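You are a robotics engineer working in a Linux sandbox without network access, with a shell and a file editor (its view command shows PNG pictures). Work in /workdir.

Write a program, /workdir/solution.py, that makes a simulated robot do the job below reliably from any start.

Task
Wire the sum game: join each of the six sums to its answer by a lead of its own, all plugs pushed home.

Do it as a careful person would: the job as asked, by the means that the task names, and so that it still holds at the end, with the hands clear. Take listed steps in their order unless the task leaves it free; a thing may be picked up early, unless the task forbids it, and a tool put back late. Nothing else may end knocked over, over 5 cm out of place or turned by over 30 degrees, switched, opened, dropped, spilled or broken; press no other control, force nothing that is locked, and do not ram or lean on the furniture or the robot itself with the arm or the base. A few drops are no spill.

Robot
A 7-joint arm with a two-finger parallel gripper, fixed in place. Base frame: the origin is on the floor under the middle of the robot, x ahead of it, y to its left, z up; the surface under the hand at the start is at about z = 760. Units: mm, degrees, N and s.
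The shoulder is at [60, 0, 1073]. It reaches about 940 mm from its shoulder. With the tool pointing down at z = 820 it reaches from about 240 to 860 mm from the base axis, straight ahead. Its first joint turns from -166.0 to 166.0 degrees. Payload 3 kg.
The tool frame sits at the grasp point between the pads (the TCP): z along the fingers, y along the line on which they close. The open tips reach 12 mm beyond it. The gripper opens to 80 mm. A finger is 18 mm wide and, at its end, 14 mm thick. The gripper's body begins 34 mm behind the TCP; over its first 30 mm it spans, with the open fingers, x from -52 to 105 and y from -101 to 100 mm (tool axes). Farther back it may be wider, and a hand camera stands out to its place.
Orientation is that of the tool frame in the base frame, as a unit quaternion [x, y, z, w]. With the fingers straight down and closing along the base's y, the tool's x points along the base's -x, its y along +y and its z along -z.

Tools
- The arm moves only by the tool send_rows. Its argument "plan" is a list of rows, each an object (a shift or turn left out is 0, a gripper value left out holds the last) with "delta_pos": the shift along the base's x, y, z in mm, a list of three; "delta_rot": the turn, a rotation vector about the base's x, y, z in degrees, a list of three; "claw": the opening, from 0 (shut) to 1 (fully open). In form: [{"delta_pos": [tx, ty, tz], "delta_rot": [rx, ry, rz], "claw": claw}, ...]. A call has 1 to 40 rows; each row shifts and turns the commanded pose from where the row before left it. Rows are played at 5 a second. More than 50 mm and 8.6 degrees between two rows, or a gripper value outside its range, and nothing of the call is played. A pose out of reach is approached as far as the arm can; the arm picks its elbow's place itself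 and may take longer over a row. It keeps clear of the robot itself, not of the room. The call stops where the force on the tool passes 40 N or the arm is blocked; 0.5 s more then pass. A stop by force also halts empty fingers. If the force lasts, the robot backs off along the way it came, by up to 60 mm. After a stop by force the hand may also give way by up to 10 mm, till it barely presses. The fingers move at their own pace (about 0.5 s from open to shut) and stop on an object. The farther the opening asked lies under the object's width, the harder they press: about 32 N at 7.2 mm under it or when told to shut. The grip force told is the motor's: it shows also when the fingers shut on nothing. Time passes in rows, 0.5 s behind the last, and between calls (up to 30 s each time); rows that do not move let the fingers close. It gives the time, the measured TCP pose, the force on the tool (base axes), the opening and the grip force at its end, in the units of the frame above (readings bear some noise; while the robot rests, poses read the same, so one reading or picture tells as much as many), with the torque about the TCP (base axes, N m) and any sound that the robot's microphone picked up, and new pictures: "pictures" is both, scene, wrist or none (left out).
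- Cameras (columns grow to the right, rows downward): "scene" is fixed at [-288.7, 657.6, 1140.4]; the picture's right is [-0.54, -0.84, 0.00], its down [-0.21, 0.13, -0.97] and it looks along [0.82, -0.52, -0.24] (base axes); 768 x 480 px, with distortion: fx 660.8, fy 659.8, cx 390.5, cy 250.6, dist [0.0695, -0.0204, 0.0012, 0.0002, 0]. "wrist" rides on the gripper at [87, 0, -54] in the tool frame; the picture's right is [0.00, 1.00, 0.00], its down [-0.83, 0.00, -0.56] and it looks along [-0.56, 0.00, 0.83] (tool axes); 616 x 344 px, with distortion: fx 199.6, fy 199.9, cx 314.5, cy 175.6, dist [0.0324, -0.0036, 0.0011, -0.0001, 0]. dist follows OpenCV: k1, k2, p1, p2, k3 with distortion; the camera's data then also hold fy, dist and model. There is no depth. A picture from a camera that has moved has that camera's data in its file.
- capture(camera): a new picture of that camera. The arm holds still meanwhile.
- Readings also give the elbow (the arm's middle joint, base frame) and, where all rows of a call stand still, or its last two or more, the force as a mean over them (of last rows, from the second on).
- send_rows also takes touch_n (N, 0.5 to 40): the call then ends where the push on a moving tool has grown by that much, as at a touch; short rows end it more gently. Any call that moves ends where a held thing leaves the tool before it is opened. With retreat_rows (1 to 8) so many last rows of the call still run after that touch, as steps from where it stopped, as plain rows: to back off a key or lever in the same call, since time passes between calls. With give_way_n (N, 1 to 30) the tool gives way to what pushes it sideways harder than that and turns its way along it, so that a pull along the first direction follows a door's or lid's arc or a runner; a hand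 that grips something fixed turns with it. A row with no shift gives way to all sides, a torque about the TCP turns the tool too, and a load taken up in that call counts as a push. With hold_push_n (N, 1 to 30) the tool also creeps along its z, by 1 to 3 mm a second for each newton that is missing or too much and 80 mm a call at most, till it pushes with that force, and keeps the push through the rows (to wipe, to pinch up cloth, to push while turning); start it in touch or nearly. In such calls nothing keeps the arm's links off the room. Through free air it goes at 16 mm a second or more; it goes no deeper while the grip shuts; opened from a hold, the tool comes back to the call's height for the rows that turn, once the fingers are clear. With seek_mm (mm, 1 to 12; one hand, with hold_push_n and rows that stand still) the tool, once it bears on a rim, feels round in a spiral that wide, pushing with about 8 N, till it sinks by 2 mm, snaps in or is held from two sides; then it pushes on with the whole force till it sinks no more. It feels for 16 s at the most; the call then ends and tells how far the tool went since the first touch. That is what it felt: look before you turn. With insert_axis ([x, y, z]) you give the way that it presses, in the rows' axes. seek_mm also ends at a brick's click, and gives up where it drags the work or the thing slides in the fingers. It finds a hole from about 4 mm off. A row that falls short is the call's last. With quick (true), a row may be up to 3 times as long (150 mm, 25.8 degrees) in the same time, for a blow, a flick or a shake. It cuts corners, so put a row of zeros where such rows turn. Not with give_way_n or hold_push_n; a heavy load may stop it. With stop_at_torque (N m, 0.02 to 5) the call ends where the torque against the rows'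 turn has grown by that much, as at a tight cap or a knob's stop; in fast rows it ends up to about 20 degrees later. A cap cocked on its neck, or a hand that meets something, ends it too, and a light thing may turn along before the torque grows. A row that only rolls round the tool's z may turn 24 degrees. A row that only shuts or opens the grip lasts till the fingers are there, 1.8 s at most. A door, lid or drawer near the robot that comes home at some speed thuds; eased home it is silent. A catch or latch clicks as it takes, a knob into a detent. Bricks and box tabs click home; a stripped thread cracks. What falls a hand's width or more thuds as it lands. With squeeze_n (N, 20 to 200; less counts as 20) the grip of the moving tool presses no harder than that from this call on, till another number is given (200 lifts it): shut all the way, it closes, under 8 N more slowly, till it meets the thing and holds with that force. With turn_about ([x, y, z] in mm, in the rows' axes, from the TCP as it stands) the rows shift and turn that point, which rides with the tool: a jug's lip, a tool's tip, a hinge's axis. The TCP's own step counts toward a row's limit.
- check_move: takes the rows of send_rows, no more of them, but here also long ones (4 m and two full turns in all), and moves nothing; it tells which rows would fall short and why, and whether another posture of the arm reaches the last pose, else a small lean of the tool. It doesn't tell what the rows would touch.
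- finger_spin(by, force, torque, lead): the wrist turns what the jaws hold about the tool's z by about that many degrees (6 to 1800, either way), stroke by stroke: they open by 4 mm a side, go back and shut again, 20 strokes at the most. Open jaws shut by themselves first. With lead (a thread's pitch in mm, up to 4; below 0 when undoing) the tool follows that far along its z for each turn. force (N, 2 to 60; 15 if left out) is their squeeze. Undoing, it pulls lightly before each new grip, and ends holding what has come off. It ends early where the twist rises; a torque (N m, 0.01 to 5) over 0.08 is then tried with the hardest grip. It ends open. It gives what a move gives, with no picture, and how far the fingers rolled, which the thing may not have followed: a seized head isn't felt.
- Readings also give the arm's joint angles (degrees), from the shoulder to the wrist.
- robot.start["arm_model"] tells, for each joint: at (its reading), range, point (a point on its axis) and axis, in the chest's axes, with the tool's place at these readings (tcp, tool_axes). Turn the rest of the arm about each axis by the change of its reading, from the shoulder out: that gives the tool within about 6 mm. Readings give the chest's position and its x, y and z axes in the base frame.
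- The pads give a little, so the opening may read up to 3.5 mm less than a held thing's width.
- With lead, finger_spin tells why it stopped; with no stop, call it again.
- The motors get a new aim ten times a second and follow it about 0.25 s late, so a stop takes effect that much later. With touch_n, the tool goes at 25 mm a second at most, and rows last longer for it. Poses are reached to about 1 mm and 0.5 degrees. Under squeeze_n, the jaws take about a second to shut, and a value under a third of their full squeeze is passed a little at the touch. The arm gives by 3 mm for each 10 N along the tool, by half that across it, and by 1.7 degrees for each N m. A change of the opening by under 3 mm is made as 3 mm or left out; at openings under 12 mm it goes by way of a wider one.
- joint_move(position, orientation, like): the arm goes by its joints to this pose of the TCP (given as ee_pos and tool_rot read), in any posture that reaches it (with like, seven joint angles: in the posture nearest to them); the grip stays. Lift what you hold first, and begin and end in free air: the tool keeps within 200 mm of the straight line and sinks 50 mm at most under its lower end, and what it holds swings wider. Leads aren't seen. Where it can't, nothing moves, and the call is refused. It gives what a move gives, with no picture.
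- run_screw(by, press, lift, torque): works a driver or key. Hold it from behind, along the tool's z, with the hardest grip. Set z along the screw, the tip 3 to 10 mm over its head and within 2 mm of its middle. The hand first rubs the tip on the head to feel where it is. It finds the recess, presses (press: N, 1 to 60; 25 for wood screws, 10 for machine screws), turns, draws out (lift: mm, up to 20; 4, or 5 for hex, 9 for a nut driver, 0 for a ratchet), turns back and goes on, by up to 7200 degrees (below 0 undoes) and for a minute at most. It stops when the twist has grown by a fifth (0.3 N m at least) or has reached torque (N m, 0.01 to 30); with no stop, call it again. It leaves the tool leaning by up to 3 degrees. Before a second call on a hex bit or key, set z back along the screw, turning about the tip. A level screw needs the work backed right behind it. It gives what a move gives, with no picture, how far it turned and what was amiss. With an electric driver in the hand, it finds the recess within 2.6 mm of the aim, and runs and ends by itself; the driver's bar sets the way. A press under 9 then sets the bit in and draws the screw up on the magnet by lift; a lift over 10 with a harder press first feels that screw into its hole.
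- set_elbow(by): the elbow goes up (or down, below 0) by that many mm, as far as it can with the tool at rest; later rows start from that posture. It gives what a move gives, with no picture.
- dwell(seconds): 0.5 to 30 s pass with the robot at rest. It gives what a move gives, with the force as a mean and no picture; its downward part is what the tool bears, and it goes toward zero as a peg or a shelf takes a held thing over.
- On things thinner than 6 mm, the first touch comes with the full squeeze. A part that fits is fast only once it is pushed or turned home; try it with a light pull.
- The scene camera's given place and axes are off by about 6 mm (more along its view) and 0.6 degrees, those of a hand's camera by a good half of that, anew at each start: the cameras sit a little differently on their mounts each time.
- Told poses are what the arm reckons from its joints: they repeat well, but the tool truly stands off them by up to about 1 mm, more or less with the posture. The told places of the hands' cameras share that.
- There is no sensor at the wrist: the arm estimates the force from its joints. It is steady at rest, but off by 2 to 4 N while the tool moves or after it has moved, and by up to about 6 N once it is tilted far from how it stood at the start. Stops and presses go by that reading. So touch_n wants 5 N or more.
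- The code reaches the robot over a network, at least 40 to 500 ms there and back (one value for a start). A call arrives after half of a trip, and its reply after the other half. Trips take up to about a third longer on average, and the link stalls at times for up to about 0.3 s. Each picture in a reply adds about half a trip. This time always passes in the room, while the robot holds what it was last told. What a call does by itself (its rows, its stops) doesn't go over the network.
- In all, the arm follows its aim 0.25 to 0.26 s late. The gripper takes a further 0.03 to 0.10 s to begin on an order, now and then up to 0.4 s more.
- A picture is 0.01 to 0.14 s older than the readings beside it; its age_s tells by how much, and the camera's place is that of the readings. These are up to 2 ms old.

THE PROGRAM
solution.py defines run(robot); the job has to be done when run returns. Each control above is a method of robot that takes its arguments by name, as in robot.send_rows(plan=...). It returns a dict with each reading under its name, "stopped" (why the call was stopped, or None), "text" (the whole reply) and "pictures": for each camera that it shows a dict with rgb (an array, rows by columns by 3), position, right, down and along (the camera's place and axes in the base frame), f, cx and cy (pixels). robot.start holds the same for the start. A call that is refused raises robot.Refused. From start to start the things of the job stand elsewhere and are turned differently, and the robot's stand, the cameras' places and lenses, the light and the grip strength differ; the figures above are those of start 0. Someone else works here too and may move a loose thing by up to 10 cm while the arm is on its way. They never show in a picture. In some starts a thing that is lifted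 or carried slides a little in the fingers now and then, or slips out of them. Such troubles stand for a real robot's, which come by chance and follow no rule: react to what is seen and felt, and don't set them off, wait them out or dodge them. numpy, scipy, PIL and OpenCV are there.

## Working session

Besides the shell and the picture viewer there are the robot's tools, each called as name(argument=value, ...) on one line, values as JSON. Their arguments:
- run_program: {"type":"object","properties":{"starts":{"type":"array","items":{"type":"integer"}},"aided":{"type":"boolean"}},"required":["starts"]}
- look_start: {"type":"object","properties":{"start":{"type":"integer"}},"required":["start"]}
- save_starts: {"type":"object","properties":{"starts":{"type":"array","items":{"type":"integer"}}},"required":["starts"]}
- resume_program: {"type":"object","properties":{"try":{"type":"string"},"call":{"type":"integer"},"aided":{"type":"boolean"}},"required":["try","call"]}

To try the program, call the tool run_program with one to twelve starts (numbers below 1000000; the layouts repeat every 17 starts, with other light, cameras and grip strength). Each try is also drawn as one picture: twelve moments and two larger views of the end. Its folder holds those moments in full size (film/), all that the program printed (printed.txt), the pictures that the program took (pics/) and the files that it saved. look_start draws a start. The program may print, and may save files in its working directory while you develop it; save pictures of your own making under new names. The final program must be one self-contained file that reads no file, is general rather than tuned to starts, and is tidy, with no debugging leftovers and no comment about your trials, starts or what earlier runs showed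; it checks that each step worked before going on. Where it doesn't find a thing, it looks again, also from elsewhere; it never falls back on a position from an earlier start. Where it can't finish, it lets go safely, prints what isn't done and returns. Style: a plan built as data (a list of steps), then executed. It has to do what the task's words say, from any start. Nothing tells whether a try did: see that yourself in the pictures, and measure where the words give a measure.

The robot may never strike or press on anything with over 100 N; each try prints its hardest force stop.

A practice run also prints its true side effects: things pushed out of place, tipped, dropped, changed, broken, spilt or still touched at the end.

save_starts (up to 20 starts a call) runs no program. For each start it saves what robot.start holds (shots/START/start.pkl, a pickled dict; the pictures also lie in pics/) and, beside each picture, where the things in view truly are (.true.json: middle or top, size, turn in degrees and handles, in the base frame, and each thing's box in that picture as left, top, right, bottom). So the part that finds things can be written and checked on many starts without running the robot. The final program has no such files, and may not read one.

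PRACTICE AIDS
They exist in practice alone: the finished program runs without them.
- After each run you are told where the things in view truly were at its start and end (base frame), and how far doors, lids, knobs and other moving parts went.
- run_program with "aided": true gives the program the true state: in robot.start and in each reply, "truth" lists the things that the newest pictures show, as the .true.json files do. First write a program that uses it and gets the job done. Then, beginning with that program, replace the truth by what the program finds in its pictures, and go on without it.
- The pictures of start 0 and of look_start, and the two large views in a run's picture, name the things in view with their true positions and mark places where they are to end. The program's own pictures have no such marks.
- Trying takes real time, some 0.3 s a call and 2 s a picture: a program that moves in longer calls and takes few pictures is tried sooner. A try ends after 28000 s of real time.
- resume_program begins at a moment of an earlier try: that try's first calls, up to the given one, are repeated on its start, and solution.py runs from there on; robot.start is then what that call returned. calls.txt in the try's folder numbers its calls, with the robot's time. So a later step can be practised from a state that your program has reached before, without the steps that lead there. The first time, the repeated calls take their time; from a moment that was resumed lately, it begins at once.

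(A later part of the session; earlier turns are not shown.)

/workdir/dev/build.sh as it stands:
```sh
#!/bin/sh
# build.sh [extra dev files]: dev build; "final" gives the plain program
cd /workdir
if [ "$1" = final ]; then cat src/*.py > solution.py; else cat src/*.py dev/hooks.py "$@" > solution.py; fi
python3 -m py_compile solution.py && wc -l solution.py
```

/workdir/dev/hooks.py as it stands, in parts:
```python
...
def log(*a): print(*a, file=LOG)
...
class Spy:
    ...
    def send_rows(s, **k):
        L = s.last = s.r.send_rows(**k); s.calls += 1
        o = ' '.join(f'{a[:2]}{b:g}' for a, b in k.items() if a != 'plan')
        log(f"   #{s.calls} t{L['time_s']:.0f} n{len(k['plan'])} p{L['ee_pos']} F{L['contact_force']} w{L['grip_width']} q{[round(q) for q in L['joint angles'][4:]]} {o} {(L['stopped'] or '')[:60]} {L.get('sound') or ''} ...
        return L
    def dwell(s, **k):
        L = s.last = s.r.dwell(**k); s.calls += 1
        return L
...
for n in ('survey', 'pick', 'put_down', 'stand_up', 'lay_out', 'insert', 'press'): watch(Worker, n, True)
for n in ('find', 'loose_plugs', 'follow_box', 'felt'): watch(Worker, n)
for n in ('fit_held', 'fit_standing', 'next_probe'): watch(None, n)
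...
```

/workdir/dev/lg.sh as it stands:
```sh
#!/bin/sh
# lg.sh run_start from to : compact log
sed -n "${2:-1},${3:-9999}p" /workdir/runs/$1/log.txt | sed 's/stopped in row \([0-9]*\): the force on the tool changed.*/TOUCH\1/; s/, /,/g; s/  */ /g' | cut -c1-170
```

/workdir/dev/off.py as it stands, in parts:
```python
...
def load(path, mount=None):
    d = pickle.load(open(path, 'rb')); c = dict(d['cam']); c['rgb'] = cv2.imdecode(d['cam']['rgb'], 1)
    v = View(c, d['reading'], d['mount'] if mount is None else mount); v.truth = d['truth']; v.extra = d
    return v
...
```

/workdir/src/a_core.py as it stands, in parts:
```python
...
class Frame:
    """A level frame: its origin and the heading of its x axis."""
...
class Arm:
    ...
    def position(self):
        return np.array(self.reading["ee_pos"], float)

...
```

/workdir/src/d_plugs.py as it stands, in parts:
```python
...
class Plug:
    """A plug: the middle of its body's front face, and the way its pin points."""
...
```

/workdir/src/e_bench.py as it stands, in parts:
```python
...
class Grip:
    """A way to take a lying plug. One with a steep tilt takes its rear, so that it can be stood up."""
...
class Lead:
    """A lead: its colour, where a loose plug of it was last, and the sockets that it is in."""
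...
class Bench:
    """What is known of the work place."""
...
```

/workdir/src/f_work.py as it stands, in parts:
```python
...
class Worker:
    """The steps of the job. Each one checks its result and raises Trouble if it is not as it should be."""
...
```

View /workdir/start0/pics/000_scene.png

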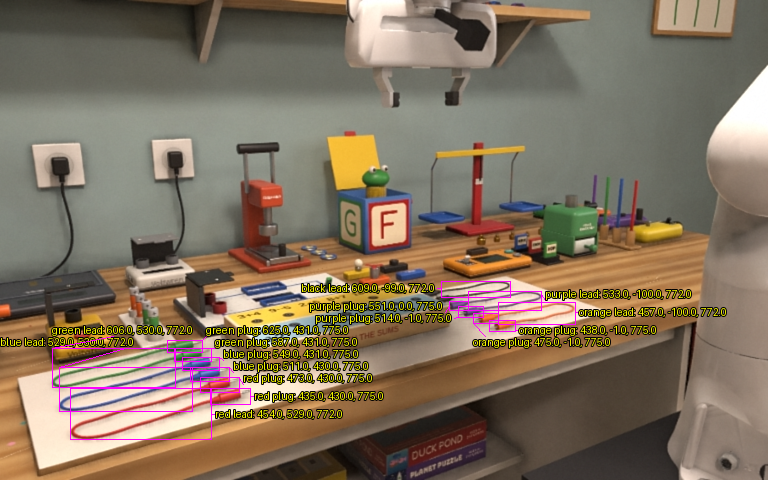

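```bash
cd /workdir && ls runs runs/012_start0 | head -60; cat dev/off.py; dev/lg.sh 012_start0 1 125
```

```text
runs:
002_start0
003_start0
004_start0
005_start0
006_start0
007_start0
008_start0
009_start0
010_start0
011_start1
011_start13
011_start14
011_start16
011_start2
011_start3
011_start4
011_start5
011_start6
011_start7
011_start8
011_start9
012_start0

runs/012_start0:
calls.txt
film
film.png
log.txt
pics
printed.txt
solution.py
top.pkl
v000.pkl
v001.pkl
v002.pkl
v003.pkl
v004.pkl
v005.pkl
v006.pkl
v007.pkl
v008.pkl
v009.pkl
v010.pkl
v011.pkl
v012.pkl
v013.pkl
v014.pkl
v015.pkl
v016.pkl
v017.pkl
v018.pkl
v019.pkl
v020.pkl
v021.pkl
v022.pkl
v023.pkl
v024.pkl
v025.pkl
v026.pkl
# offline helpers: load src + saved views
import sys, glob, pickle, os
for f in sorted(glob.glob('/workdir/src/*.py')): exec(compile(open(f).read(), f, 'exec'))
np.set_printoptions(precision=2, suppress=True, linewidth=170)
def load(path, mount=None):
    d = pickle.load(open(path, 'rb')); c = dict(d['cam']); c['rgb'] = cv2.imdecode(d['cam']['rgb'], 1)
    v = View(c, d['reading'], d['mount'] if mount is None else mount); v.truth = d['truth']; v.extra = d
    return v
STARTS = [1,2,3,4,5,6,7,8,9,13,14,16]
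def survey(s):
    V = [load(f'/workdir/runs/011_start{s}/v{i:03d}.pkl', np.zeros(6)) for i in range(9)]
    p = f'/workdir/runs/011_start{s}/cal.pkl'
    if not os.path.exists(p):
        box = spot_box(V[0], 805.); D = find_discs(V[0], box); box = fit_frame(SOCKETS[list(D)], np.array(list(D.values())))
        for _ in range(2): m, box, e = calibrate(V[2:8], box)
        pickle.dump((m, box.origin, box.heading), open(p, 'wb'))
    m, o, h = pickle.load(open(p, 'rb'))
    for v in V: v.remount(m)
    return V, Frame(o, h)
def save(name, im): cv2.imwrite(f'/workdir/v/{name}.png', np.clip(im, 0, 255).astype(np.uint8)[..., ::-1] if im.ndim == 3 else np.clip(im, 0, 255).astype(np.uint8))
== survey [] #0
 #1 t3 n7 p[533.9,199.1,1039.9] F[-1.1,2.0,-1.2] w79.9 q[1,82,2] 
 #3 pic v000
 #4 t9 n15 p[565.4,347.4,887.9] F[-1.3,-0.1,-0.1] w79.9 q[-5,42,-48] 
 #6 pic v001
 #7 t12 n10 p[615.8,328.9,881.3] F[-0.9,1.1,-0.3] w79.9 q[0,88,0] 
 #9 pic v002
 #10 t16 n7 p[627.3,213.6,874.1] F[-1.9,0.5,0.3] w79.9 q[13,83,11] 
 #12 pic v003
 #13 t19 n6 p[573.9,212.9,988.2] F[0.0,-0.7,-1.6] w79.9 q[6,63,17] 
 #15 pic v004
 #16 t22 n7 p[619.6,97.8,881.6] F[-3.2,-0.2,0.6] w79.9 q[22,73,22] 
 #18 pic v005
 #19 t26 n9 p[572.3,79.3,887.7] F[-1.0,0.3,0.4] w79.9 q[8,35,77] 
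 #21 pic v006
 #22 t33 n11 p[588.0,-63.7,963.6] F[-0.2,1.2,-1.4] w79.9 q[10,80,0] 
 #24 pic v007
 #25 t39 n18 p[568.9,491.9,967.9] F[-0.5,-1.6,-1.2] w79.9 q[10,93,24] 
 #27 pic v008
 > survey [[3+4=7,0,10],[9-5=4,1,12],[2*6=12,2,6],[8+7=15,3,9],[18/2=9,4,11],[14-8=6,5,7]]
== pick [Lead3[ 0.9 -0. ]] #27
 #28 t43 n5 p[490.3,436.1,949.7] F[-1.2,2.2,0.2] w79.9 q[12,82,23] 
 #30 pic v009
 > loose_plugs [Plug([-88.4 205.4] z-29.5 h-90 s0.84),Plug([-126.1 205.3] z-29.5 h-90 s0.83)]
 > find [Plug([-126.1 205.3] z-29.5 h-90 s0.83),Grip(tilt=45,turn=0)]
 #31 t50 n21 p[435.3,446.9,844.0] F[-2.2,0.6,-0.7] w23.4 q[-23,91,-24] 
 #33 pic v010
 > loose_plugs [Plug([-126.1 205.2] z-29.5 h-90 s0.90)]
 #34 t54 n5 p[434.7,445.6,792.5] F[-0.2,0.0,-1.0] w23.4 q[-24,87,-22] 
 #35 t54 n1 p[434.5,445.6,790.1] F[-0.9,2.2,-1.2] w23.4 q[-24,87,-22] 
 #36 t57 n6 p[435.0,445.9,784.4] F[-0.6,1.0,1.1] w23.4 q[-24,86,-22] to7 TOUCH6
 #37 t58 n2 p[434.7,445.5,784.4] F[0.4,0.8,-1.2] w10.6 q[-24,86,-22] sq20 
 #38 t60 n5 p[434.6,445.5,834.5] F[-2.0,2.3,-2.3] w10.6 q[-24,90,-23] 
== stand_up [Lead3[ 0.9 -0. ],6] #38
 #39 t62 n9 p[561.2,378.1,915.2] F[-1.5,1.2,0.9] w10.6 q[-18,67,-40] 
 #41 pic v011 red plug in tool [ 4.3 -1.1 17.2] tilt 65
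 > fit_held Held([12.7 0.4 24.5] a46.7 s0.95)
 > follow_box 0.32
 #42 t66 n6 p[560.3,400.0,858.5] F[-0.1,-1.8,-0.2] w10.6 q[-6,41,-48] 
 #43 t68 n6 p[559.5,395.5,813.1] F[-0.9,0.8,-1.5] w10.6 q[-6,37,-48] 
 #44 t74 n28 p[560.6,368.2,841.3] F[-0.4,2.0,-1.5] w10.9 q[-5,38,-51] sq20 
 #45 t75 n2 p[560.2,373.6,841.5] F[-0.4,-0.8,-1.0] w10.6 q[-5,38,-50] sq200 
 #46 t76 n4 p[560.2,373.5,881.5] F[-0.6,-0.8,-3.3] w10.6 q[-5,43,-51] 
 #48 pic v012 red plug in tool [-3.4 -0.9 20.6] tilt 3
 > fit_held Held([-3.2 0. 32.2] a-0.5 s0.88)
== lay_out [Lead3[ 0.9 -0. ],6] #48
 > free_spot Plug([-115.8 327.4] z-29.5 h155 s0.00)
 #49 t82 n16 p[430.8,511.9,1125.4] F[1.0,-0.6,-2.2] w10.6 q[-4,74,-34] 
 #51 t89 n23 p[617.6,426.6,915.3] F[-1.9,-0.3,-0.8] w10.6 q[-6,54,-50] 
== insert [Lead3[ 0.9 -0. ],6] #51
 #52 t93 n17 p[535.5,341.3,866.4] F[-0.1,-0.8,0.6] w10.6 q[3,37,33] 
 #54 pic v013 red plug in tool [-4.6 -0.3 20.6] tilt 3
 > fit_held Held([-12.9 -0.1 36.6] a-19.7 s0.93)
 > follow_box 0.76
 #55 t96 n2 p[536.0,334.7,860.0] F[-0.9,1.5,0.0] w10.6 q[4,36,32] 
 #56 t98 n15 p[536.6,334.3,850.0] F[-1.4,0.1,0.4] w10.6 q[4,35,32] to7 TOUCH10
 > felt Held([-6.7 -0. 31.3] a-9.5 s0.00)
 #57 t99 n1 p[536.5,334.4,854.4] F[0.3,0.6,-1.1] w10.6 q[4,36,32] 
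 > next_probe [0. 0.]
 #58 t100 n2 p[536.8,341.2,854.7] F[-1.8,-0.4,-1.5] w10.6 q[9,48,28] 
 #59 t101 n1 p[537.4,341.9,854.4] F[-1.3,-1.0,-1.8] w10.6 q[9,48,28] 
 #60 t103 n10 p[537.9,342.1,850.2] F[-1.6,0.2,-0.9] w10.6 q[9,47,28] to9 TOUCH9
 #61 t104 n1 p[537.5,341.5,853.5] F[-1.1,1.0,0.0] w10.6 q[8,48,28] 
 > next_probe [0.6 0.2]
 #62 t105 n1 p[537.1,341.0,853.5] F[-1.8,0.5,0.0] w10.6 q[9,48,28] 
 #63 t108 n10 p[537.8,340.9,849.9] F[-1.3,0.1,0.1] w10.6 q[9,48,28] to9 TOUCH9
 #64 t108 n1 p[537.4,341.1,853.7] F[-1.7,0.7,-1.8] w10.6 q[9,49,28] 
 > next_probe [ 1. -0.2]
 #65 t109 n1 p[535.6,341.5,853.7] F[0.3,-0.6,-0.4] w10.6 q[8,47,28] 
 #66 t110 n1 p[535.7,341.6,853.6] F[0.3,-0.6,-0.4] w10.6 q[8,47,28] 
 #67 t112 n10 p[536.6,341.7,849.6] F[-1.5,0.8,2.5] w10.6 q[8,47,28] to9 TOUCH9
 #68 t113 n1 p[536.3,341.6,853.7] F[0.6,-0.9,-0.1] w10.6 q[8,48,28] 
 > next_probe [-1.4 0.4]
 #69 t114 n1 p[538.6,341.3,853.6] F[-2.3,0.3,-1.4] w10.6 q[8,48,28] 
 #70 t115 n1 p[538.5,341.4,853.8] F[-2.2,0.3,-1.4] w10.6 q[8,48,28] 
 #71 t118 n10 p[540.0,341.0,849.5] F[-1.9,1.3,0.0] w10.6 q[8,47,28] to9 TOUCH10
 #72 t118 n1 p[539.1,340.8,853.8] F[0.4,1.7,-2.6] w10.6 q[8,48,28] 
 > next_probe [-1.2 0.4]
 #73 t119 n1 p[538.5,341.4,853.5] F[-0.4,0.7,-1.0] w10.6 q[9,49,28] 
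 #74 t120 n1 p[538.5,341.3,853.6] F[-0.5,0.7,-1.0] w10.6 q[9,49,28] 
 #75 t123 n10 p[538.4,341.0,848.9] F[-0.7,0.8,-1.0] w10.6 q[9,48,28] to9 TOUCH10
 #76 t124 n1 p[538.3,341.3,854.3] F[-0.9,-0.7,-1.9] w10.6 q[9,48,28] 
 > next_probe [1.8 0.2]
 #77 t124 n1 p[535.9,341.2,853.9] F[0.5,0.5,-0.4] w10.6 q[8,48,28] 
 #78 t127 n10 p[536.4,341.3,848.5] F[0.0,0.2,0.5] w10.6 q[8,47,28] to9 TOUCH10
 #79 t128 n1 p[535.9,340.8,854.1] F[-0.5,0.5,-1.5] w10.6 q[8,48,28] 
 > next_probe [-1.8 -0.4]
 #80 t129 n1 p[538.9,341.5,854.1] F[-1.8,0.4,-1.2] w10.6 q[8,48,28] 
 #81 t130 n1 p[538.8,341.6,854.2] F[-1.7,0.4,-1.1] w10.6 q[8,48,28] 
 #82 t132 n10 p[539.9,342.2,848.1] F[-0.7,-0.3,1.1] w10.6 q[8,48,28] to9 TOUCH10
 #83 t135 n12 p[543.8,342.1,846.0] F[-0.8,0.0,-0.5] w10.6 q[8,47,28] to16 TOUCH10
 #85 pic v014 red plug in tool [-0. -0.1 19.2] tilt 29
 > fit_standing Plug([-22.1 126.4] z9.5 h180 s0.93)
!! the first plug for 2*6=12: the pin did not go in
 #86 t138 n4 p[543.8,342.2,885.5] F[0.1,1.0,-0.7] w10.6 q[7,51,29] 
== put_down [Lead3[ 0.9 -0. ],6] #86
 > free_spot Plug([-116.4 326.7] z-29.5 h155 s0.00)
 #87 t141 n10 p[467.4,531.9,814.7] F[-1.1,1.1,-1.3] w10.6 q[35,72,48] 
 #88 t144 n10 p[467.6,531.1,789.8] F[-0.2,1.0,0.8] w10.6 q[35,71,48] to7 TOUCH10
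 #89 t145 n2 p[467.5,531.0,790.1] F[-0.2,0.5,0.7] w23.8 q[35,71,48] 
 #90 t147 n5 p[467.3,531.0,840.1] F[-1.2,0.6,-1.2] w23.8 q[35,73,50] 
== pick [Lead3[ 0.9 -0. ]] #90
 #91 t149 n10 p[483.1,552.9,954.6] F[-1.5,0.3,-1.5] w79.5 q[6,85,34] 
 #93 pic v015
 > loose_plugs [Plug([-110.3 321.2] z-29.5 h178 s0.85),Plug([-158.5 350.9] z-29.5 h103 s0.81)]
 > find [Plug([-110.3 321.2] z-29.5 h178 s0.85),Grip(tilt=45,turn=-8)]
 #94 t154 n9 p[474.7,534.5,844.9] F[-0.5,0.6,-0.2] w24.1 q[25,88,46] 
 #96 pic v016
 > loose_plugs [Plug([-111. 321.4] z-29.5 h178 s0.90),Plug([-158.6 351.2] z-29.5 h104 s0.86)]
 #97 t157 n5 p[475.7,534.2,791.3] F[-1.3,2.1,-1.1] w24.1 q[25,84,44] 
 #98 t158 n1 p[475.1,534.5,790.2] F[-1.5,2.3,-0.9] w24.1 q[25,84,44] 
 #99 t160 n6 p[475.3,534.6,784.7] F[-2.4,0.0,4.8] w23.8 q[25,84,44] to7 
 #100 t162 n2 p[475.7,534.5,784.7] F[1.9,1.8,3.5] w10.9 q[25,84,44] sq20 
 #101 t163 n5 p[474.5,533.9,831.0] F[-0.4,1.1,-2.7] w10.9 q[25,86,45] 
== stand_up [Lead3[ 0.9 -0. ],6] #101
 #102 t168 n24 p[561.5,378.4,915.5] F[0.5,0.5,-1.9] w10.9 q[-20,68,-38] 
 #104 pic v017 red plug in tool [ 5.6 -0.5 18.3] tilt 65
 > fit_held Held([12.3 1. 26.8] a42.8 s0.95)
 > follow_box 0.65
 #105 t172 n6 p[560.2,402.0,859.4] F[-0.5,0.4,-1.4] w10.9 q[-10,42,-45] 
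 #106 t174 n6 p[560.3,395.9,814.7] F[0.3,0.3,0.2] w10.9 q[-11,37,-45] 
 #107 t180 n28 p[560.4,368.4,842.3] F[-0.8,1.2,-1.9] w10.9 q[-10,38,-47] sq20 
 #108 t181 n2 p[559.5,374.1,841.7] F[-1.0,-0.3,-0.6] w10.6 q[-10,38,-47] sq200 
 #109 t182 n4 p[560.2,373.5,882.5] F[-1.4,0.9,-1.8] w10.6 q[-9,42,-48] 
 #111 pic v018 red plug in tool [-3.2 -0.8 21.8] tilt 2
```

```bash
cd /workdir && dev/lg.sh 012_start0 126 260
```

```text
 > fit_held Held([-10. 0.5 38.1] a-13.5 s0.95)
== lay_out [Lead3[ 0.9 -0. ],6] #111
 > free_spot Plug([-75.9 327.3] z-29.5 h135 s0.00)
 #112 t188 n16 p[473.8,516.6,1125.0] F[0.0,0.1,-1.4] w10.6 q[-7,76,-35] 
 #114 t195 n23 p[618.7,373.0,915.1] F[-0.6,-0.5,-0.4] w10.6 q[-8,51,-52] 
== insert [Lead3[ 0.9 -0. ],6] #114
 #115 t199 n17 p[535.2,341.1,867.9] F[-1.7,1.8,-1.4] w10.6 q[0,37,35] 
 #117 pic v019 red plug in tool [-2.5 -0.2 22.8] tilt 6
 > fit_held Held([-16.5 -0.3 46.3] a-19.9 s0.94)
 > follow_box 0.52
 #118 t202 n2 p[536.1,334.9,861.1] F[-1.3,1.4,0.2] w10.6 q[0,36,34] 
 #119 t205 n15 p[536.2,334.8,851.4] F[-0.7,-0.1,-0.2] w10.6 q[0,35,34] to7 TOUCH11
 > felt Held([-5.6 -0.1 36.1] a-5.4 s0.00)
 #120 t205 n1 p[536.4,334.4,856.3] F[-2.6,-0.6,-1.6] w10.6 q[0,36,34] 
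 > next_probe [-1.2 -0.2]
 #121 t206 n2 p[537.3,342.1,858.6] F[-1.0,0.5,-0.9] w10.6 q[3,43,32] 
 #122 t207 n1 p[538.2,341.2,858.5] F[-0.5,0.3,-1.8] w10.6 q[3,43,32] 
 #123 t210 n10 p[538.9,341.5,850.8] F[-1.1,-0.4,5.0] w10.6 q[3,42,32] to9 
 #124 t212 n11 p[543.8,341.7,848.4] F[-1.2,-0.1,-0.7] w10.6 q[3,41,32] to16 TOUCH9
 #126 pic v020 red plug in tool [ 0.4 -0.8 20.6] tilt 25
 > fit_standing Plug([-22. 126.5] z12.1 h180 s0.92)
!! the first plug for 2*6=12: the pin did not go in
 #127 t215 n4 p[543.6,341.6,888.2] F[-3.1,0.4,-2.7] w10.6 q[3,45,32] 
== put_down [Lead3[ 0.9 -0. ],6] #127
 > free_spot Plug([-76.4 327.2] z-29.5 h135 s0.00)
 #128 t219 n12 p[501.9,525.0,814.9] F[0.8,-0.3,-2.6] w10.6 q[43,57,55] 
 #129 t222 n10 p[501.8,524.0,790.6] F[-1.0,-0.6,-1.4] w10.6 q[44,56,54] to7 TOUCH10
 #130 t223 n2 p[501.9,523.9,790.7] F[-1.1,-0.6,-1.3] w23.8 q[44,56,54] 
 #131 t224 n5 p[501.4,524.2,840.6] F[-0.7,-1.3,-1.3] w23.8 q[43,58,57] 
== pick [Lead3[ 0.9 -0. ]] #131
 #132 t229 n18 p[509.0,549.6,958.2] F[-1.2,1.3,-1.4] w79.5 q[2,81,34] 
 #134 pic v021
 > loose_plugs [Plug([-24.3 316.7] z-29.5 h107 s0.85),Plug([-83.1 300. ] z-29.5 h29 s0.85)]
 > find [Plug([-24.3 316.7] z-29.5 h107 s0.85),Grip(tilt=40,turn=8)]
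 #135 t236 n20 p[545.4,508.9,844.7] F[-0.2,-0.7,-0.4] w24.1 q[49,44,66] 
 #137 pic v022
 > loose_plugs [Plug([-84.7 299.7] z-29.5 h28 s0.89),Plug([-24.3 318.1] z-29.5 h107 s0.88)]
 #138 t240 n5 p[543.9,509.6,793.3] F[-0.9,-0.4,-0.5] w24.1 q[50,41,63] 
 #139 t241 n1 p[544.7,509.2,791.0] F[-1.3,-2.2,-0.7] w24.1 q[50,41,63] 
 #140 t243 n7 p[545.2,509.3,784.8] F[-0.6,-2.1,-0.4] w24.1 q[50,40,63] to7 TOUCH7
 #141 t244 n2 p[544.9,509.4,784.7] F[-0.2,-2.0,-0.7] w10.9 q[50,40,63] sq20 
 #142 t246 n5 p[544.6,509.0,834.3] F[-0.3,-1.2,-2.6] w10.6 q[49,43,66] 
== stand_up [Lead3[ 0.9 -0. ],6] #142
 #143 t252 n30 p[561.5,379.2,915.2] F[-1.3,2.0,-1.3] w10.6 q[-22,68,-37] 
 #145 pic v023 red plug in tool [ 7.7 -0.6 17.9] tilt 67
 > fit_held Held([15.1 0.9 24.7] a50.3 s0.95)
 > follow_box 0.61
 #146 t256 n6 p[560.4,405.0,855.8] F[0.4,1.1,-0.3] w10.9 q[-13,43,-43] 
 #147 t258 n6 p[560.3,400.0,811.5] F[-1.3,-0.3,0.0] w10.9 q[-14,38,-43] 
 #148 t264 n28 p[560.4,369.2,842.5] F[-1.9,1.9,-0.3] w10.6 q[-12,39,-46] sq20 
 #149 t265 n3 p[559.9,374.7,842.8] F[-1.8,-2.3,0.0] w9.9 q[-12,39,-46] sq200 
 #150 t266 n4 p[560.3,375.0,883.0] F[-0.6,-0.6,-0.9] w9.9 q[-10,43,-47] 
 #152 pic v024 red plug in tool [-1. -0.7 20.7] tilt 8
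 > fit_held Held([ 4.6 0.4 28.8] a21.1 s0.90)
== lay_out [Lead3[ 0.9 -0. ],6] #152
 > free_spot Plug([-36.3 327.1] z-29.5 h135 s0.00)
 #153 t272 n15 p[513.4,515.8,1125.1] F[0.0,-0.2,-2.4] w9.9 q[-9,79,-37] 
 #155 t279 n23 p[659.5,373.6,915.7] F[0.4,-0.4,-0.2] w9.9 q[-11,56,-52] 
== insert [Lead3[ 0.9 -0. ],6] #155
 #156 t283 n17 p[535.3,341.1,867.2] F[-1.0,-1.2,0.3] w10.6 q[-2,37,36] 
 #158 pic v025 red plug in tool [-1.6 -0.1 21.5] tilt 8
 > fit_held Held([-17.9 -0.3 45.6] a-22.2 s0.93)
 > follow_box 0.63
 #159 t286 n2 p[536.1,334.6,861.5] F[0.3,0.4,-0.4] w10.6 q[-2,36,36] 
 #160 t289 n15 p[536.3,334.9,850.5] F[0.5,-0.2,1.2] w10.6 q[-2,34,36] to7 TOUCH11
 > felt Held([-6.9 -0.1 35.5] a-8.3 s0.00)
 #161 t290 n1 p[536.1,334.8,855.3] F[-0.3,-0.3,-1.5] w10.6 q[-2,35,36] 
 > next_probe [-2.4 -0.2]
 #162 t291 n2 p[538.4,341.3,858.3] F[-1.9,-1.0,-0.9] w10.6 q[3,46,31] 
 #163 t292 n1 p[540.0,341.2,858.1] F[-2.7,-0.3,-2.1] w10.6 q[3,46,31] 
 #164 t294 n10 p[540.5,341.2,848.0] F[-2.0,-0.9,1.4] w10.6 q[3,45,31] to9 
 #165 t297 n9 p[540.9,341.4,841.8] F[-1.1,-1.1,12.7] w10.6 q[3,44,31] to16 
 #167 pic v026 red plug in tool [-2.1 -0.5 21.7] tilt 0
 > fit_standing Plug([-22.1 125.8] z2.4 h180 s0.93)
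 #168 t301 n2 p[540.9,341.4,842.0] F[-0.6,0.8,0.7] w17.5 q[3,44,31] 
== press [Lead3[ 0.9 -0. ],6] #168
 #169 t302 n4 p[539.1,341.3,850.6] F[-0.6,-0.8,-2.0] w17.5 q[-2,35,36] 
 #170 t304 n2 p[539.1,341.3,850.5] F[-0.7,-0.7,-1.9] w9.6 q[-2,35,36] sq20 
 #171 t307 n15 p[540.8,341.4,847.0] F[-2.0,-0.6,3.4] w9.6 q[-2,34,36] to30 TOUCH14
 #172 t308 n1 p[539.5,341.2,849.1] F[-1.1,-1.3,-0.8] w9.6 q[-2,35,36] 
 #173 t309 n2 p[539.6,341.3,849.0] F[-0.9,-1.3,-1.2] w17.5 q[-2,36,36] 
 #174 t310 n4 p[537.7,341.2,891.1] F[-0.2,-0.5,-1.0] w17.5 q[-1,40,36] 
 #176 pic v027
 > fit_standing Plug([-22. 125.9] z2.2 h180 s0.86)
!! the first plug for 2*6=12: the plug is not home
 #177 t314 n4 p[538.1,341.1,931.3] F[-0.9,-0.5,-1.7] w17.5 q[-1,45,36] 
== pick [Lead3[ 0.9 -0. ]] #177
 #178 t316 n8 p[532.7,545.8,957.8] F[-1.6,-1.2,-1.8] w79.5 q[-1,77,34] 
 #180 pic v028
 > loose_plugs [Plug([ 9. 260.5] z-29.5 h-147 s0.80)]
 #181 t322 n10 p[564.8,422.0,944.1] F[-0.6,0.2,-1.0] w79.5 q[25,61,66] 
 #183 pic v029
 > loose_plugs [Plug([ 8. 261.6] z-29.5 h-148 s0.83)]
 #184 t327 n9 p[618.8,215.4,979.1] F[-1.2,1.8,-1.4] w79.5 q[6,86,17] 
 #186 pic v030
 > loose_plugs []
 #187 t333 n10 p[582.4,-52.4,943.4] F[-1.6,0.7,-1.8] w79.5 q[6,76,4] 
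 #189 pic v031
 > loose_plugs []
 #190 t338 n12 p[469.6,249.1,943.3] F[-0.8,2.4,0.1] w79.5 q[-6,74,-4] 
 #192 pic v032
 > loose_plugs []
!! the second plug for 2*6=12: no plug of the lead is seen where it can be taken
 #193 t343 n4 p[469.6,248.7,983.9] F[-2.2,1.3,-2.6] w79.5 q[-5,79,-5] 
== pick [Lead3[ 0.9 -0. ]] #193
 #194 t346 n11 p[533.4,544.6,958.2] F[0.2,0.2,0.1] w79.5 q[-4,77,35] 
 #196 pic v033
 > loose_plugs [Plug([ 9. 260.7] z-29.5 h-147 s0.80)]
 #197 t352 n13 p[563.7,422.2,943.3] F[-1.6,-0.6,0.5] w79.5 q[24,60,66] 
 #199 pic v034
 > loose_plugs [Plug([ 8. 261.6] z-29.5 h-149 s0.82)]
 #200 t357 n9 p[619.2,214.9,979.5] F[-1.6,1.1,-1.3] w79.5 q[5,86,18] 
 #202 pic v035
 > loose_plugs []
 #203 t362 n10 p[583.1,-52.2,942.7] F[-1.8,-0.1,0.1] w79.5 q[5,77,6] 
 #205 pic v036
 > loose_plugs []
 #206 t368 n12 p[468.7,249.5,944.5] F[-0.8,-0.8,-0.1] w79.5 q[-7,74,-3] 
 #208 pic v037
 > loose_plugs []
!! the second plug for 2*6=12: no plug of the lead is seen where it can be taken
 #209 t372 n4 p[468.7,249.0,984.4] F[-1.2,2.1,-2.5] w79.5 q[-6,79,-4] 
== pick [Lead3[ 0.9 -0. ]] #209
 #210 t375 n11 p[532.2,545.1,957.8] F[-1.1,-0.6,-1.2] w79.5 q[-6,77,36] 
 #212 pic v038
 > loose_plugs [Plug([ 9.1 260.6] z-29.5 h-147 s0.79)]
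 #213 t382 n13 p[565.2,422.2,943.8] F[-1.9,0.6,-1.1] w79.5 q[22,60,67] 
 #215 pic v039
 > loose_plugs [Plug([ 8.2 261.6] z-29.5 h-149 s0.83)]
 #216 t388 n9 p[618.5,214.4,979.5] F[-1.2,2.0,0.0] w79.5 q[4,86,19] 
 #218 pic v040
 > loose_plugs []
 #219 t394 n10 p[582.4,-52.1,943.3] F[-0.8,1.6,-0.4] w79.5 q[4,77,6] 
 #221 pic v041
 > loose_plugs []
```

```bash
cd /workdir && sed -n 155,176p runs/012_start0/calls.txt | cut -c1-260; cat src/c_read.py | head -30; cat dev/e10.py
```

```text
155 279.4 s send_rows
156 283.4 s send_rows
157 284.5 s dwell
158 284.6 s capture
159 286.2 s send_rows
160 289.0 s send_rows
161 289.8 s send_rows
162 290.8 s send_rows
163 291.7 s send_rows
164 294.3 s send_rows
165 296.7 s send_rows
166 297.8 s dwell
167 297.9 s capture
168 300.6 s send_rows
169 302.0 s send_rows
170 303.8 s send_rows
171 307.1 s send_rows
172 307.9 s send_rows
173 309.1 s send_rows
174 310.5 s send_rows
175 311.7 s dwell
176 311.8 s capture


# ---------------------------------------------------------------- reading the sums

GLYPHS = "0123456789+-*/"
FONT = np.array([[" .:+#".index(shade) for shade in row] for row in (
    "  :##:   .:#+    .+##+.  :+##+.    .++.  +####+   :##+. .######: :+##+.  .+##+                                  ",
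    " :####: .+###   .##++##..##+##+    +##. .##::::  :#++#+ .++++##:.##:+##..##++#+    ..                      ..   ",
    " ##..## :::##   .+:  ##..+: .#+   :###. .#+     .##. ..     .##.:#+ .##.:#+  ##.   ++           .+:  :+.   ::   ",
    ".#+  :#.  .##       .##.    :#+  .+++#. .##:::  .#+.:.      +#: .##..##.:#:  +#:  .#+            +#::#+    ..   ",
    ".#:  :#:  .##       +#+   .+##.  ++.+#. .#####+ :#####+    .#+   :####: .##..##:.:+##+:.:+++++:.  +##+  ::+++::.",
    ".#:  :#:  .##     .+#+.   .+##: :#: +#:  :: .##::##..##:   +#.  .+#++#+. +#####::######::+###++.  :##+  :++++++:",
    ".#+  :#.  .##    .##+       .##.+#++##+.     :#::#+  :#:  .##   :#+  +#:  .:.+#. ..##.           :#++#:   ....  ",
    " ##. ##   .##    +#+    :+. .##.:######:.:.  +#:.##  +#:  :#+   +#:  +#: .. .##.   ++           .++. ++.   ::   ",
    " :####: .:+##::.:##++::.:##++#+    .+#: .##++##. +#++##.  +#:   :##::##..##++#:    ::            .    .    :.   ",
    "  :##:  :+###++.:#####+. :+##+.     :+.  :+##+.   +##+.   +#.    :+##+.  .+##:                                  ",
)], np.float32).reshape(10, len(GLYPHS), 8).transpose(1, 0, 2).copy()
OPERATIONS = {"+": operator.add, "-": operator.sub, "*": operator.mul, "/": operator.truediv}


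def read_label(patch):
    """The likely texts of a patch of print, best first. All glyphs are equally wide."""
    patch = cv2.GaussianBlur(patch, (0, 0), 0.7)
    patch = np.clip((patch - np.median(patch)) / (np.percentile(patch, 98) - np.median(patch) + 1e-6), 0, 1)
    rows, columns = np.nonzero(patch > 0.5)
    height, width = np.ptp(rows) + 1.0, np.ptp(columns) + 1.0
    count = int(np.clip(round((width / height + 0.1) / 0.79), 1, 5))
    pitch, choices = (width + 0.1 * height) / count, []
    for place in range(count):
        scores = np.zeros(len(GLYPHS))
def run(robot):
    robot=Spy(robot); arm=Arm(robot); robot.arm=arm
    top=TABLE_Z+45
    g=spot_box(View(robot.start['pictures']['wrist'],robot.start,arm.mount),top)
    az=heading_of(g.origin if g else arm.position)
    for d in (0,-35,35):
        arm.move(Pose(level(az+d)*570+UP*1040,az+d+180,20))
        v=arm.look(); box=spot_box(v,top)
        if box:
            D=find_discs(v,box); print(box,len(D))
            if len(D)>=8: break
    box=fit_frame(SOCKETS[list(D)],np.array(list(D.values())))
    views=[]
    for xy,turn,dist,tilt in (((-30,270),15,250,25),((0,110),85,150,0),((0,85),30,165,28),((0,0),0,160,30),((0,0),0,260,10),((0,-85),-30,165,28),((0,-110),-75,150,0),((-30,-270),-15,250,25)):
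        p=viewpoint(box.world(xy),box.heading+180+turn,dist,tilt)
        ok=arm.move(p,step=45); print('roll',round(p.roll),ok); views.append(arm.look())
    mount,box,err=calibrate(views[1:7],box); print(mount,box,err)
    mount,box,err=calibrate(views[1:7],box); print(mount,box,err)
```

```bash
cd /workdir && cat > dev/mk_state.py <<'E'
# mk_state.py run picnumber : writes dev/_state.py that restores the worker as it was at that picture
import sys, pickle, base64, cv2, numpy as np, zlib
run, n = sys.argv[1], int(sys.argv[2])
d = pickle.load(open(f'/workdir/runs/{run}/v{n:03d}.pkl', 'rb'))
top = pickle.load(open(f'/workdir/runs/{run}/top.pkl', 'rb'))
def plain(x):
    if isinstance(x, np.ndarray): return ('nd', x.tolist())
    if isinstance(x, dict): return {k: plain(v) for k, v in x.items()}
    if isinstance(x, (list, tuple)): return [plain(v) for v in x]
    if isinstance(x, np.generic): return x.item()
    return x
blob = base64.b64encode(zlib.compress(pickle.dumps(dict(state=plain(d['state']), mount=plain(d['mount']), top=cv2.imencode('.png', (top * 255).astype(np.uint8))[1].tobytes())))).decode()
open('/workdir/dev/_state.py', 'w').write(f'''
import base64, zlib
def restore(robot):
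    def back(x):
        if isinstance(x, tuple) and x and x[0] == 'nd': return np.array(x[1])
        if isinstance(x, dict): return {{k: back(v) for k, v in x.items()}}
        if isinstance(x, list): return [back(v) for v in x]
        return x
    d = pickle.loads(zlib.decompress(base64.b64decode("{blob}")))
    s = back(d['state']); w = Worker(robot); w.arm.mount = back(d['mount'])
    top = cv2.imdecode(np.frombuffer(d['top'], np.uint8), 0).astype(np.float32) / 255
    w.bench = Bench(Frame(*s['box']), top, Frame(*s['mat']), s['white'], [Lead(*l) for l in s['leads']], [Plug(*p) for p in s['lying']])
    w.held = s['held'] and Plug(*s['held']); w.grip = s['grip'] and Grip(*s['grip']); w.cur = s['lead']
    for k, v in s.get('more', {{}}).items(): setattr(w, k, v)
    return w
''')
E
python3 dev/mk_state.py 012_start0 25 && cat > dev/x1.py <<'E'
def _run(robot):
    w = restore(robot); arm = w.arm; z = arm.position[2]; cmd = z
    def step(dz, n=1, **k):
        nonlocal cmd
        cmd += dz * n
        L = robot.send_rows(plan=[{"delta_pos": [0, 0, dz]}] * n, **k); log('      cmd', round(cmd, 1), 'lag', round(L['ee_pos'][2] - cmd, 1)); return L
    step(-2, 4)
    for _ in range(6): step(-1)
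    step(0); step(0)
    L = robot.dwell(seconds=0.5); log(L['ee_pos'], L['contact_force'])
    L = robot.dwell(seconds=3); log(L['ee_pos'], L['contact_force'])
    for _ in range(7): step(1)
    step(0)
    step(-1, 5)
    step(0)
    step(1, 5)
    log(step(0, 3, hold_push_n=4)['text'])
    step(0)
    for _ in range(5): step(1)
E
sed -i "s/for n in ('find', 'loose_plugs', 'follow_box', 'felt'): watch(Worker, n)/for n in ('find', 'loose_plugs', 'follow_box'): watch(Worker, n)/" dev/hooks.py
dev/build.sh dev/_state.py dev/x1.py
```

```text
1335 solution.py
```

resume_program(try="012_start0", call=159, aided=true)

```text
start 0: the program ran to its end; ended at 316 s after 29 calls; force stops 0; side effects: qz red lead b is still touched; picture: runs/013_start0/film.png
truly, at the start (base frame, mm): red lead middle [454.0, 529.0, 772.0]; red plug middle [435.0, 430.0, 775.0], turned 105.0 degrees; red plug middle [473.0, 430.0, 775.0], turned 171.0 degrees; blue lead middle [529.0, 530.0, 772.0]; blue plug middle [511.0, 430.0, 775.0], turned 158.0 degrees; blue plug middle [549.0, 431.0, 775.0], turned 82.0 degrees; green lead middle [606.0, 530.0, 772.0]; green plug middle [587.0, 431.0, 775.0], turned 16.0 degrees; green plug middle [625.0, 431.0, 775.0], turned 168.0 degrees; orange lead middle [457.0, -100.0, 772.0]; orange plug middle [438.0, -1.0, 775.0], turned 146.0 degrees; orange plug middle [475.0, -1.0, 775.0], turned 13.0 degrees; purple lead middle [533.0, -100.0, 772.0]; purple plug middle [514.0, -1.0, 775.0], turned 147.0 degrees; purple plug middle [551.0, 0.0, 775.0], turned 13.0 degrees; black lead middle [609.0, -99.0, 772.0]
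truly, at the end (base frame, mm): red lead middle [599.0, 391.0, 813.0]; red plug middle [578.0, 482.0, 775.0], turned 120.0 degrees; red plug middle [538.0, 334.0, 832.0], turned -32.0 degrees; blue lead middle [532.0, 394.0, 797.0]; blue plug middle [563.0, 488.0, 775.0], turned -35.0 degrees; blue plug middle [591.0, 466.0, 776.0], turned -167.0 degrees; green lead middle [615.0, 531.0, 772.0]; green plug middle [594.0, 432.0, 775.0], turned -10.0 degrees; green plug middle [625.0, 431.0, 775.0], turned 17.0 degrees; orange lead middle [457.0, -100.0, 772.0]; orange plug middle [438.0, -1.0, 775.0], turned 146.0 degrees; orange plug middle [475.0, -1.0, 775.0], turned 13.0 degrees; purple lead middle [533.0, -100.0, 772.0]; purple plug middle [514.0, -1.0, 775.0], turned 147.0 degrees; purple plug middle [551.0, 0.0, 775.0], turned 13.0 degrees; black lead middle [609.0, -99.0, 772.0]
```

```bash
cd /workdir; ls runs | tail -2; cat runs/013*/log.txt | sed 's/q\[.*\] //' | paste - - | cut -c1-400
```

```text
012_start0
013_start0
   #1 t288 n4 p[536.2, 334.9, 854.1] F[-1.3, 0.1, -1.1] w10.6   	      cmd 853.5 lag 0.6
   #2 t288 n1 p[536.2, 334.8, 853.0] F[0.0, 0.1, -1.6] w10.6   	      cmd 852.5 lag 0.5
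   #3 t289 n1 p[536.2, 334.6, 852.1] F[-0.1, -0.3, -1.5] w10.6   	      cmd 851.5 lag 0.6
   #4 t290 n1 p[536.3, 334.7, 850.8] F[0.7, -0.2, -1.1] w10.6   	      cmd 850.5 lag 0.3
   #5 t291 n1 p[536.4, 334.8, 850.5] F[-0.1, -0.6, 1.3] w10.6   	      cmd 849.5 lag 1.0
   #6 t292 n1 p[536.4, 334.8, 850.5] F[-1.0, -1.3, 5.0] w10.6   	      cmd 848.5 lag 2.0
   #7 t292 n1 p[536.4, 334.8, 850.5] F[-1.7, -1.8, 6.6] w10.6   	      cmd 847.5 lag 3.0
   #8 t293 n1 p[536.4, 334.8, 850.5] F[-1.6, -1.8, 6.9] w10.6   	      cmd 847.5 lag 3.0
   #9 t294 n1 p[536.4, 334.8, 850.5] F[-1.6, -1.8, 6.8] w10.6   	      cmd 847.5 lag 3.0
[536.5, 334.9, 850.5] [-1.5, -1.6, 6.7]	[536.5, 334.9, 850.5] [-1.4, -1.6, 6.7]
   #12 t300 n1 p[536.4, 334.7, 850.5] F[0.6, 0.5, 3.3] w10.6   	      cmd 848.5 lag 2.0
   #13 t301 n1 p[536.2, 334.4, 850.5] F[1.0, 0.1, 3.3] w10.6   	      cmd 849.5 lag 1.0
   #14 t302 n1 p[536.1, 334.3, 850.5] F[1.3, -0.1, 0.9] w10.6   	      cmd 850.5 lag 0.0
   #15 t302 n1 p[536.0, 334.4, 851.6] F[0.4, 0.4, 0.3] w10.6   	      cmd 851.5 lag 0.1
   #16 t303 n1 p[536.0, 334.5, 852.7] F[0.0, 0.0, 0.5] w10.6   	      cmd 852.5 lag 0.2
   #17 t304 n1 p[536.0, 334.3, 853.7] F[-1.1, -1.0, -1.5] w10.6   	      cmd 853.5 lag 0.2
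   #18 t305 n1 p[536.0, 334.2, 854.5] F[-1.1, 0.0, -1.3] w10.6   	      cmd 854.5 lag 0.0
   #19 t306 n1 p[536.1, 334.2, 854.4] F[-1.0, 0.0, -1.4] w10.6   	      cmd 854.5 lag -0.1
   #20 t307 n5 p[536.4, 334.5, 850.8] F[-1.4, 0.1, 1.8] w10.6   	      cmd 849.5 lag 1.3
   #21 t308 n1 p[536.4, 334.5, 850.8] F[-1.2, 0.3, 1.7] w10.6   	      cmd 849.5 lag 1.3
   #22 t310 n5 p[535.9, 334.5, 855.0] F[-0.5, -0.8, -1.5] w10.6   	      cmd 854.5 lag 0.5
   #23 t311 n3 p[535.9, 334.5, 850.7] F[-2.2, -2.3, 3.9] w10.6 ho4  	      cmd 854.5 lag -3.8
time_s: 310.9	ee_pos: [535.9, 334.5, 850.7]
tool_rot: [-0.001, 1.0, 0.002, 0.001]	contact_force: [-2.2, -2.3, 3.9]
mean force: [-1.38, -1.54, 1.22]	torque: [0.04, 0.0, 0.14]
grip_width: 10.6	grip_force: 32.1
joint angles: [32.5, 24.6, 2.6, 120.7, -1.7, 34.4, 36.2]	elbow: [231.9, 114.0, 1326.1]
joints allow a turn about the tool's z of: [120.0, -280.0]	chest position: [-0.2, -0.2, 1073.0]
chest axes: [[1.0, 0.0, 0.0001], [0.0, 1.0, 0.0001], [-0.0001, -0.0001, 1.0]]	   #24 t312 n1 p[535.9, 334.5, 850.7] F[-2.1, -2.4, 3.8] w10.6   
      cmd 854.5 lag -3.8	   #25 t312 n1 p[536.0, 334.6, 850.7] F[-1.0, -1.6, 2.0] w10.6   
      cmd 855.5 lag -4.8	   #26 t313 n1 p[536.0, 334.5, 850.7] F[-0.3, -1.2, -0.4] w10.6   
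      cmd 856.5 lag -5.8	   #27 t314 n1 p[536.0, 334.3, 851.6] F[-0.1, -1.4, -1.0] w10.6   
      cmd 857.5 lag -5.9	   #28 t315 n1 p[536.0, 334.3, 852.5] F[0.5, -0.5, -0.3] w10.6   
      cmd 858.5 lag -6.0	   #29 t316 n1 p[536.0, 334.6, 853.6] F[-0.1, -0.7, -1.8] w10.6   
      cmd 859.5 lag -5.9	
```

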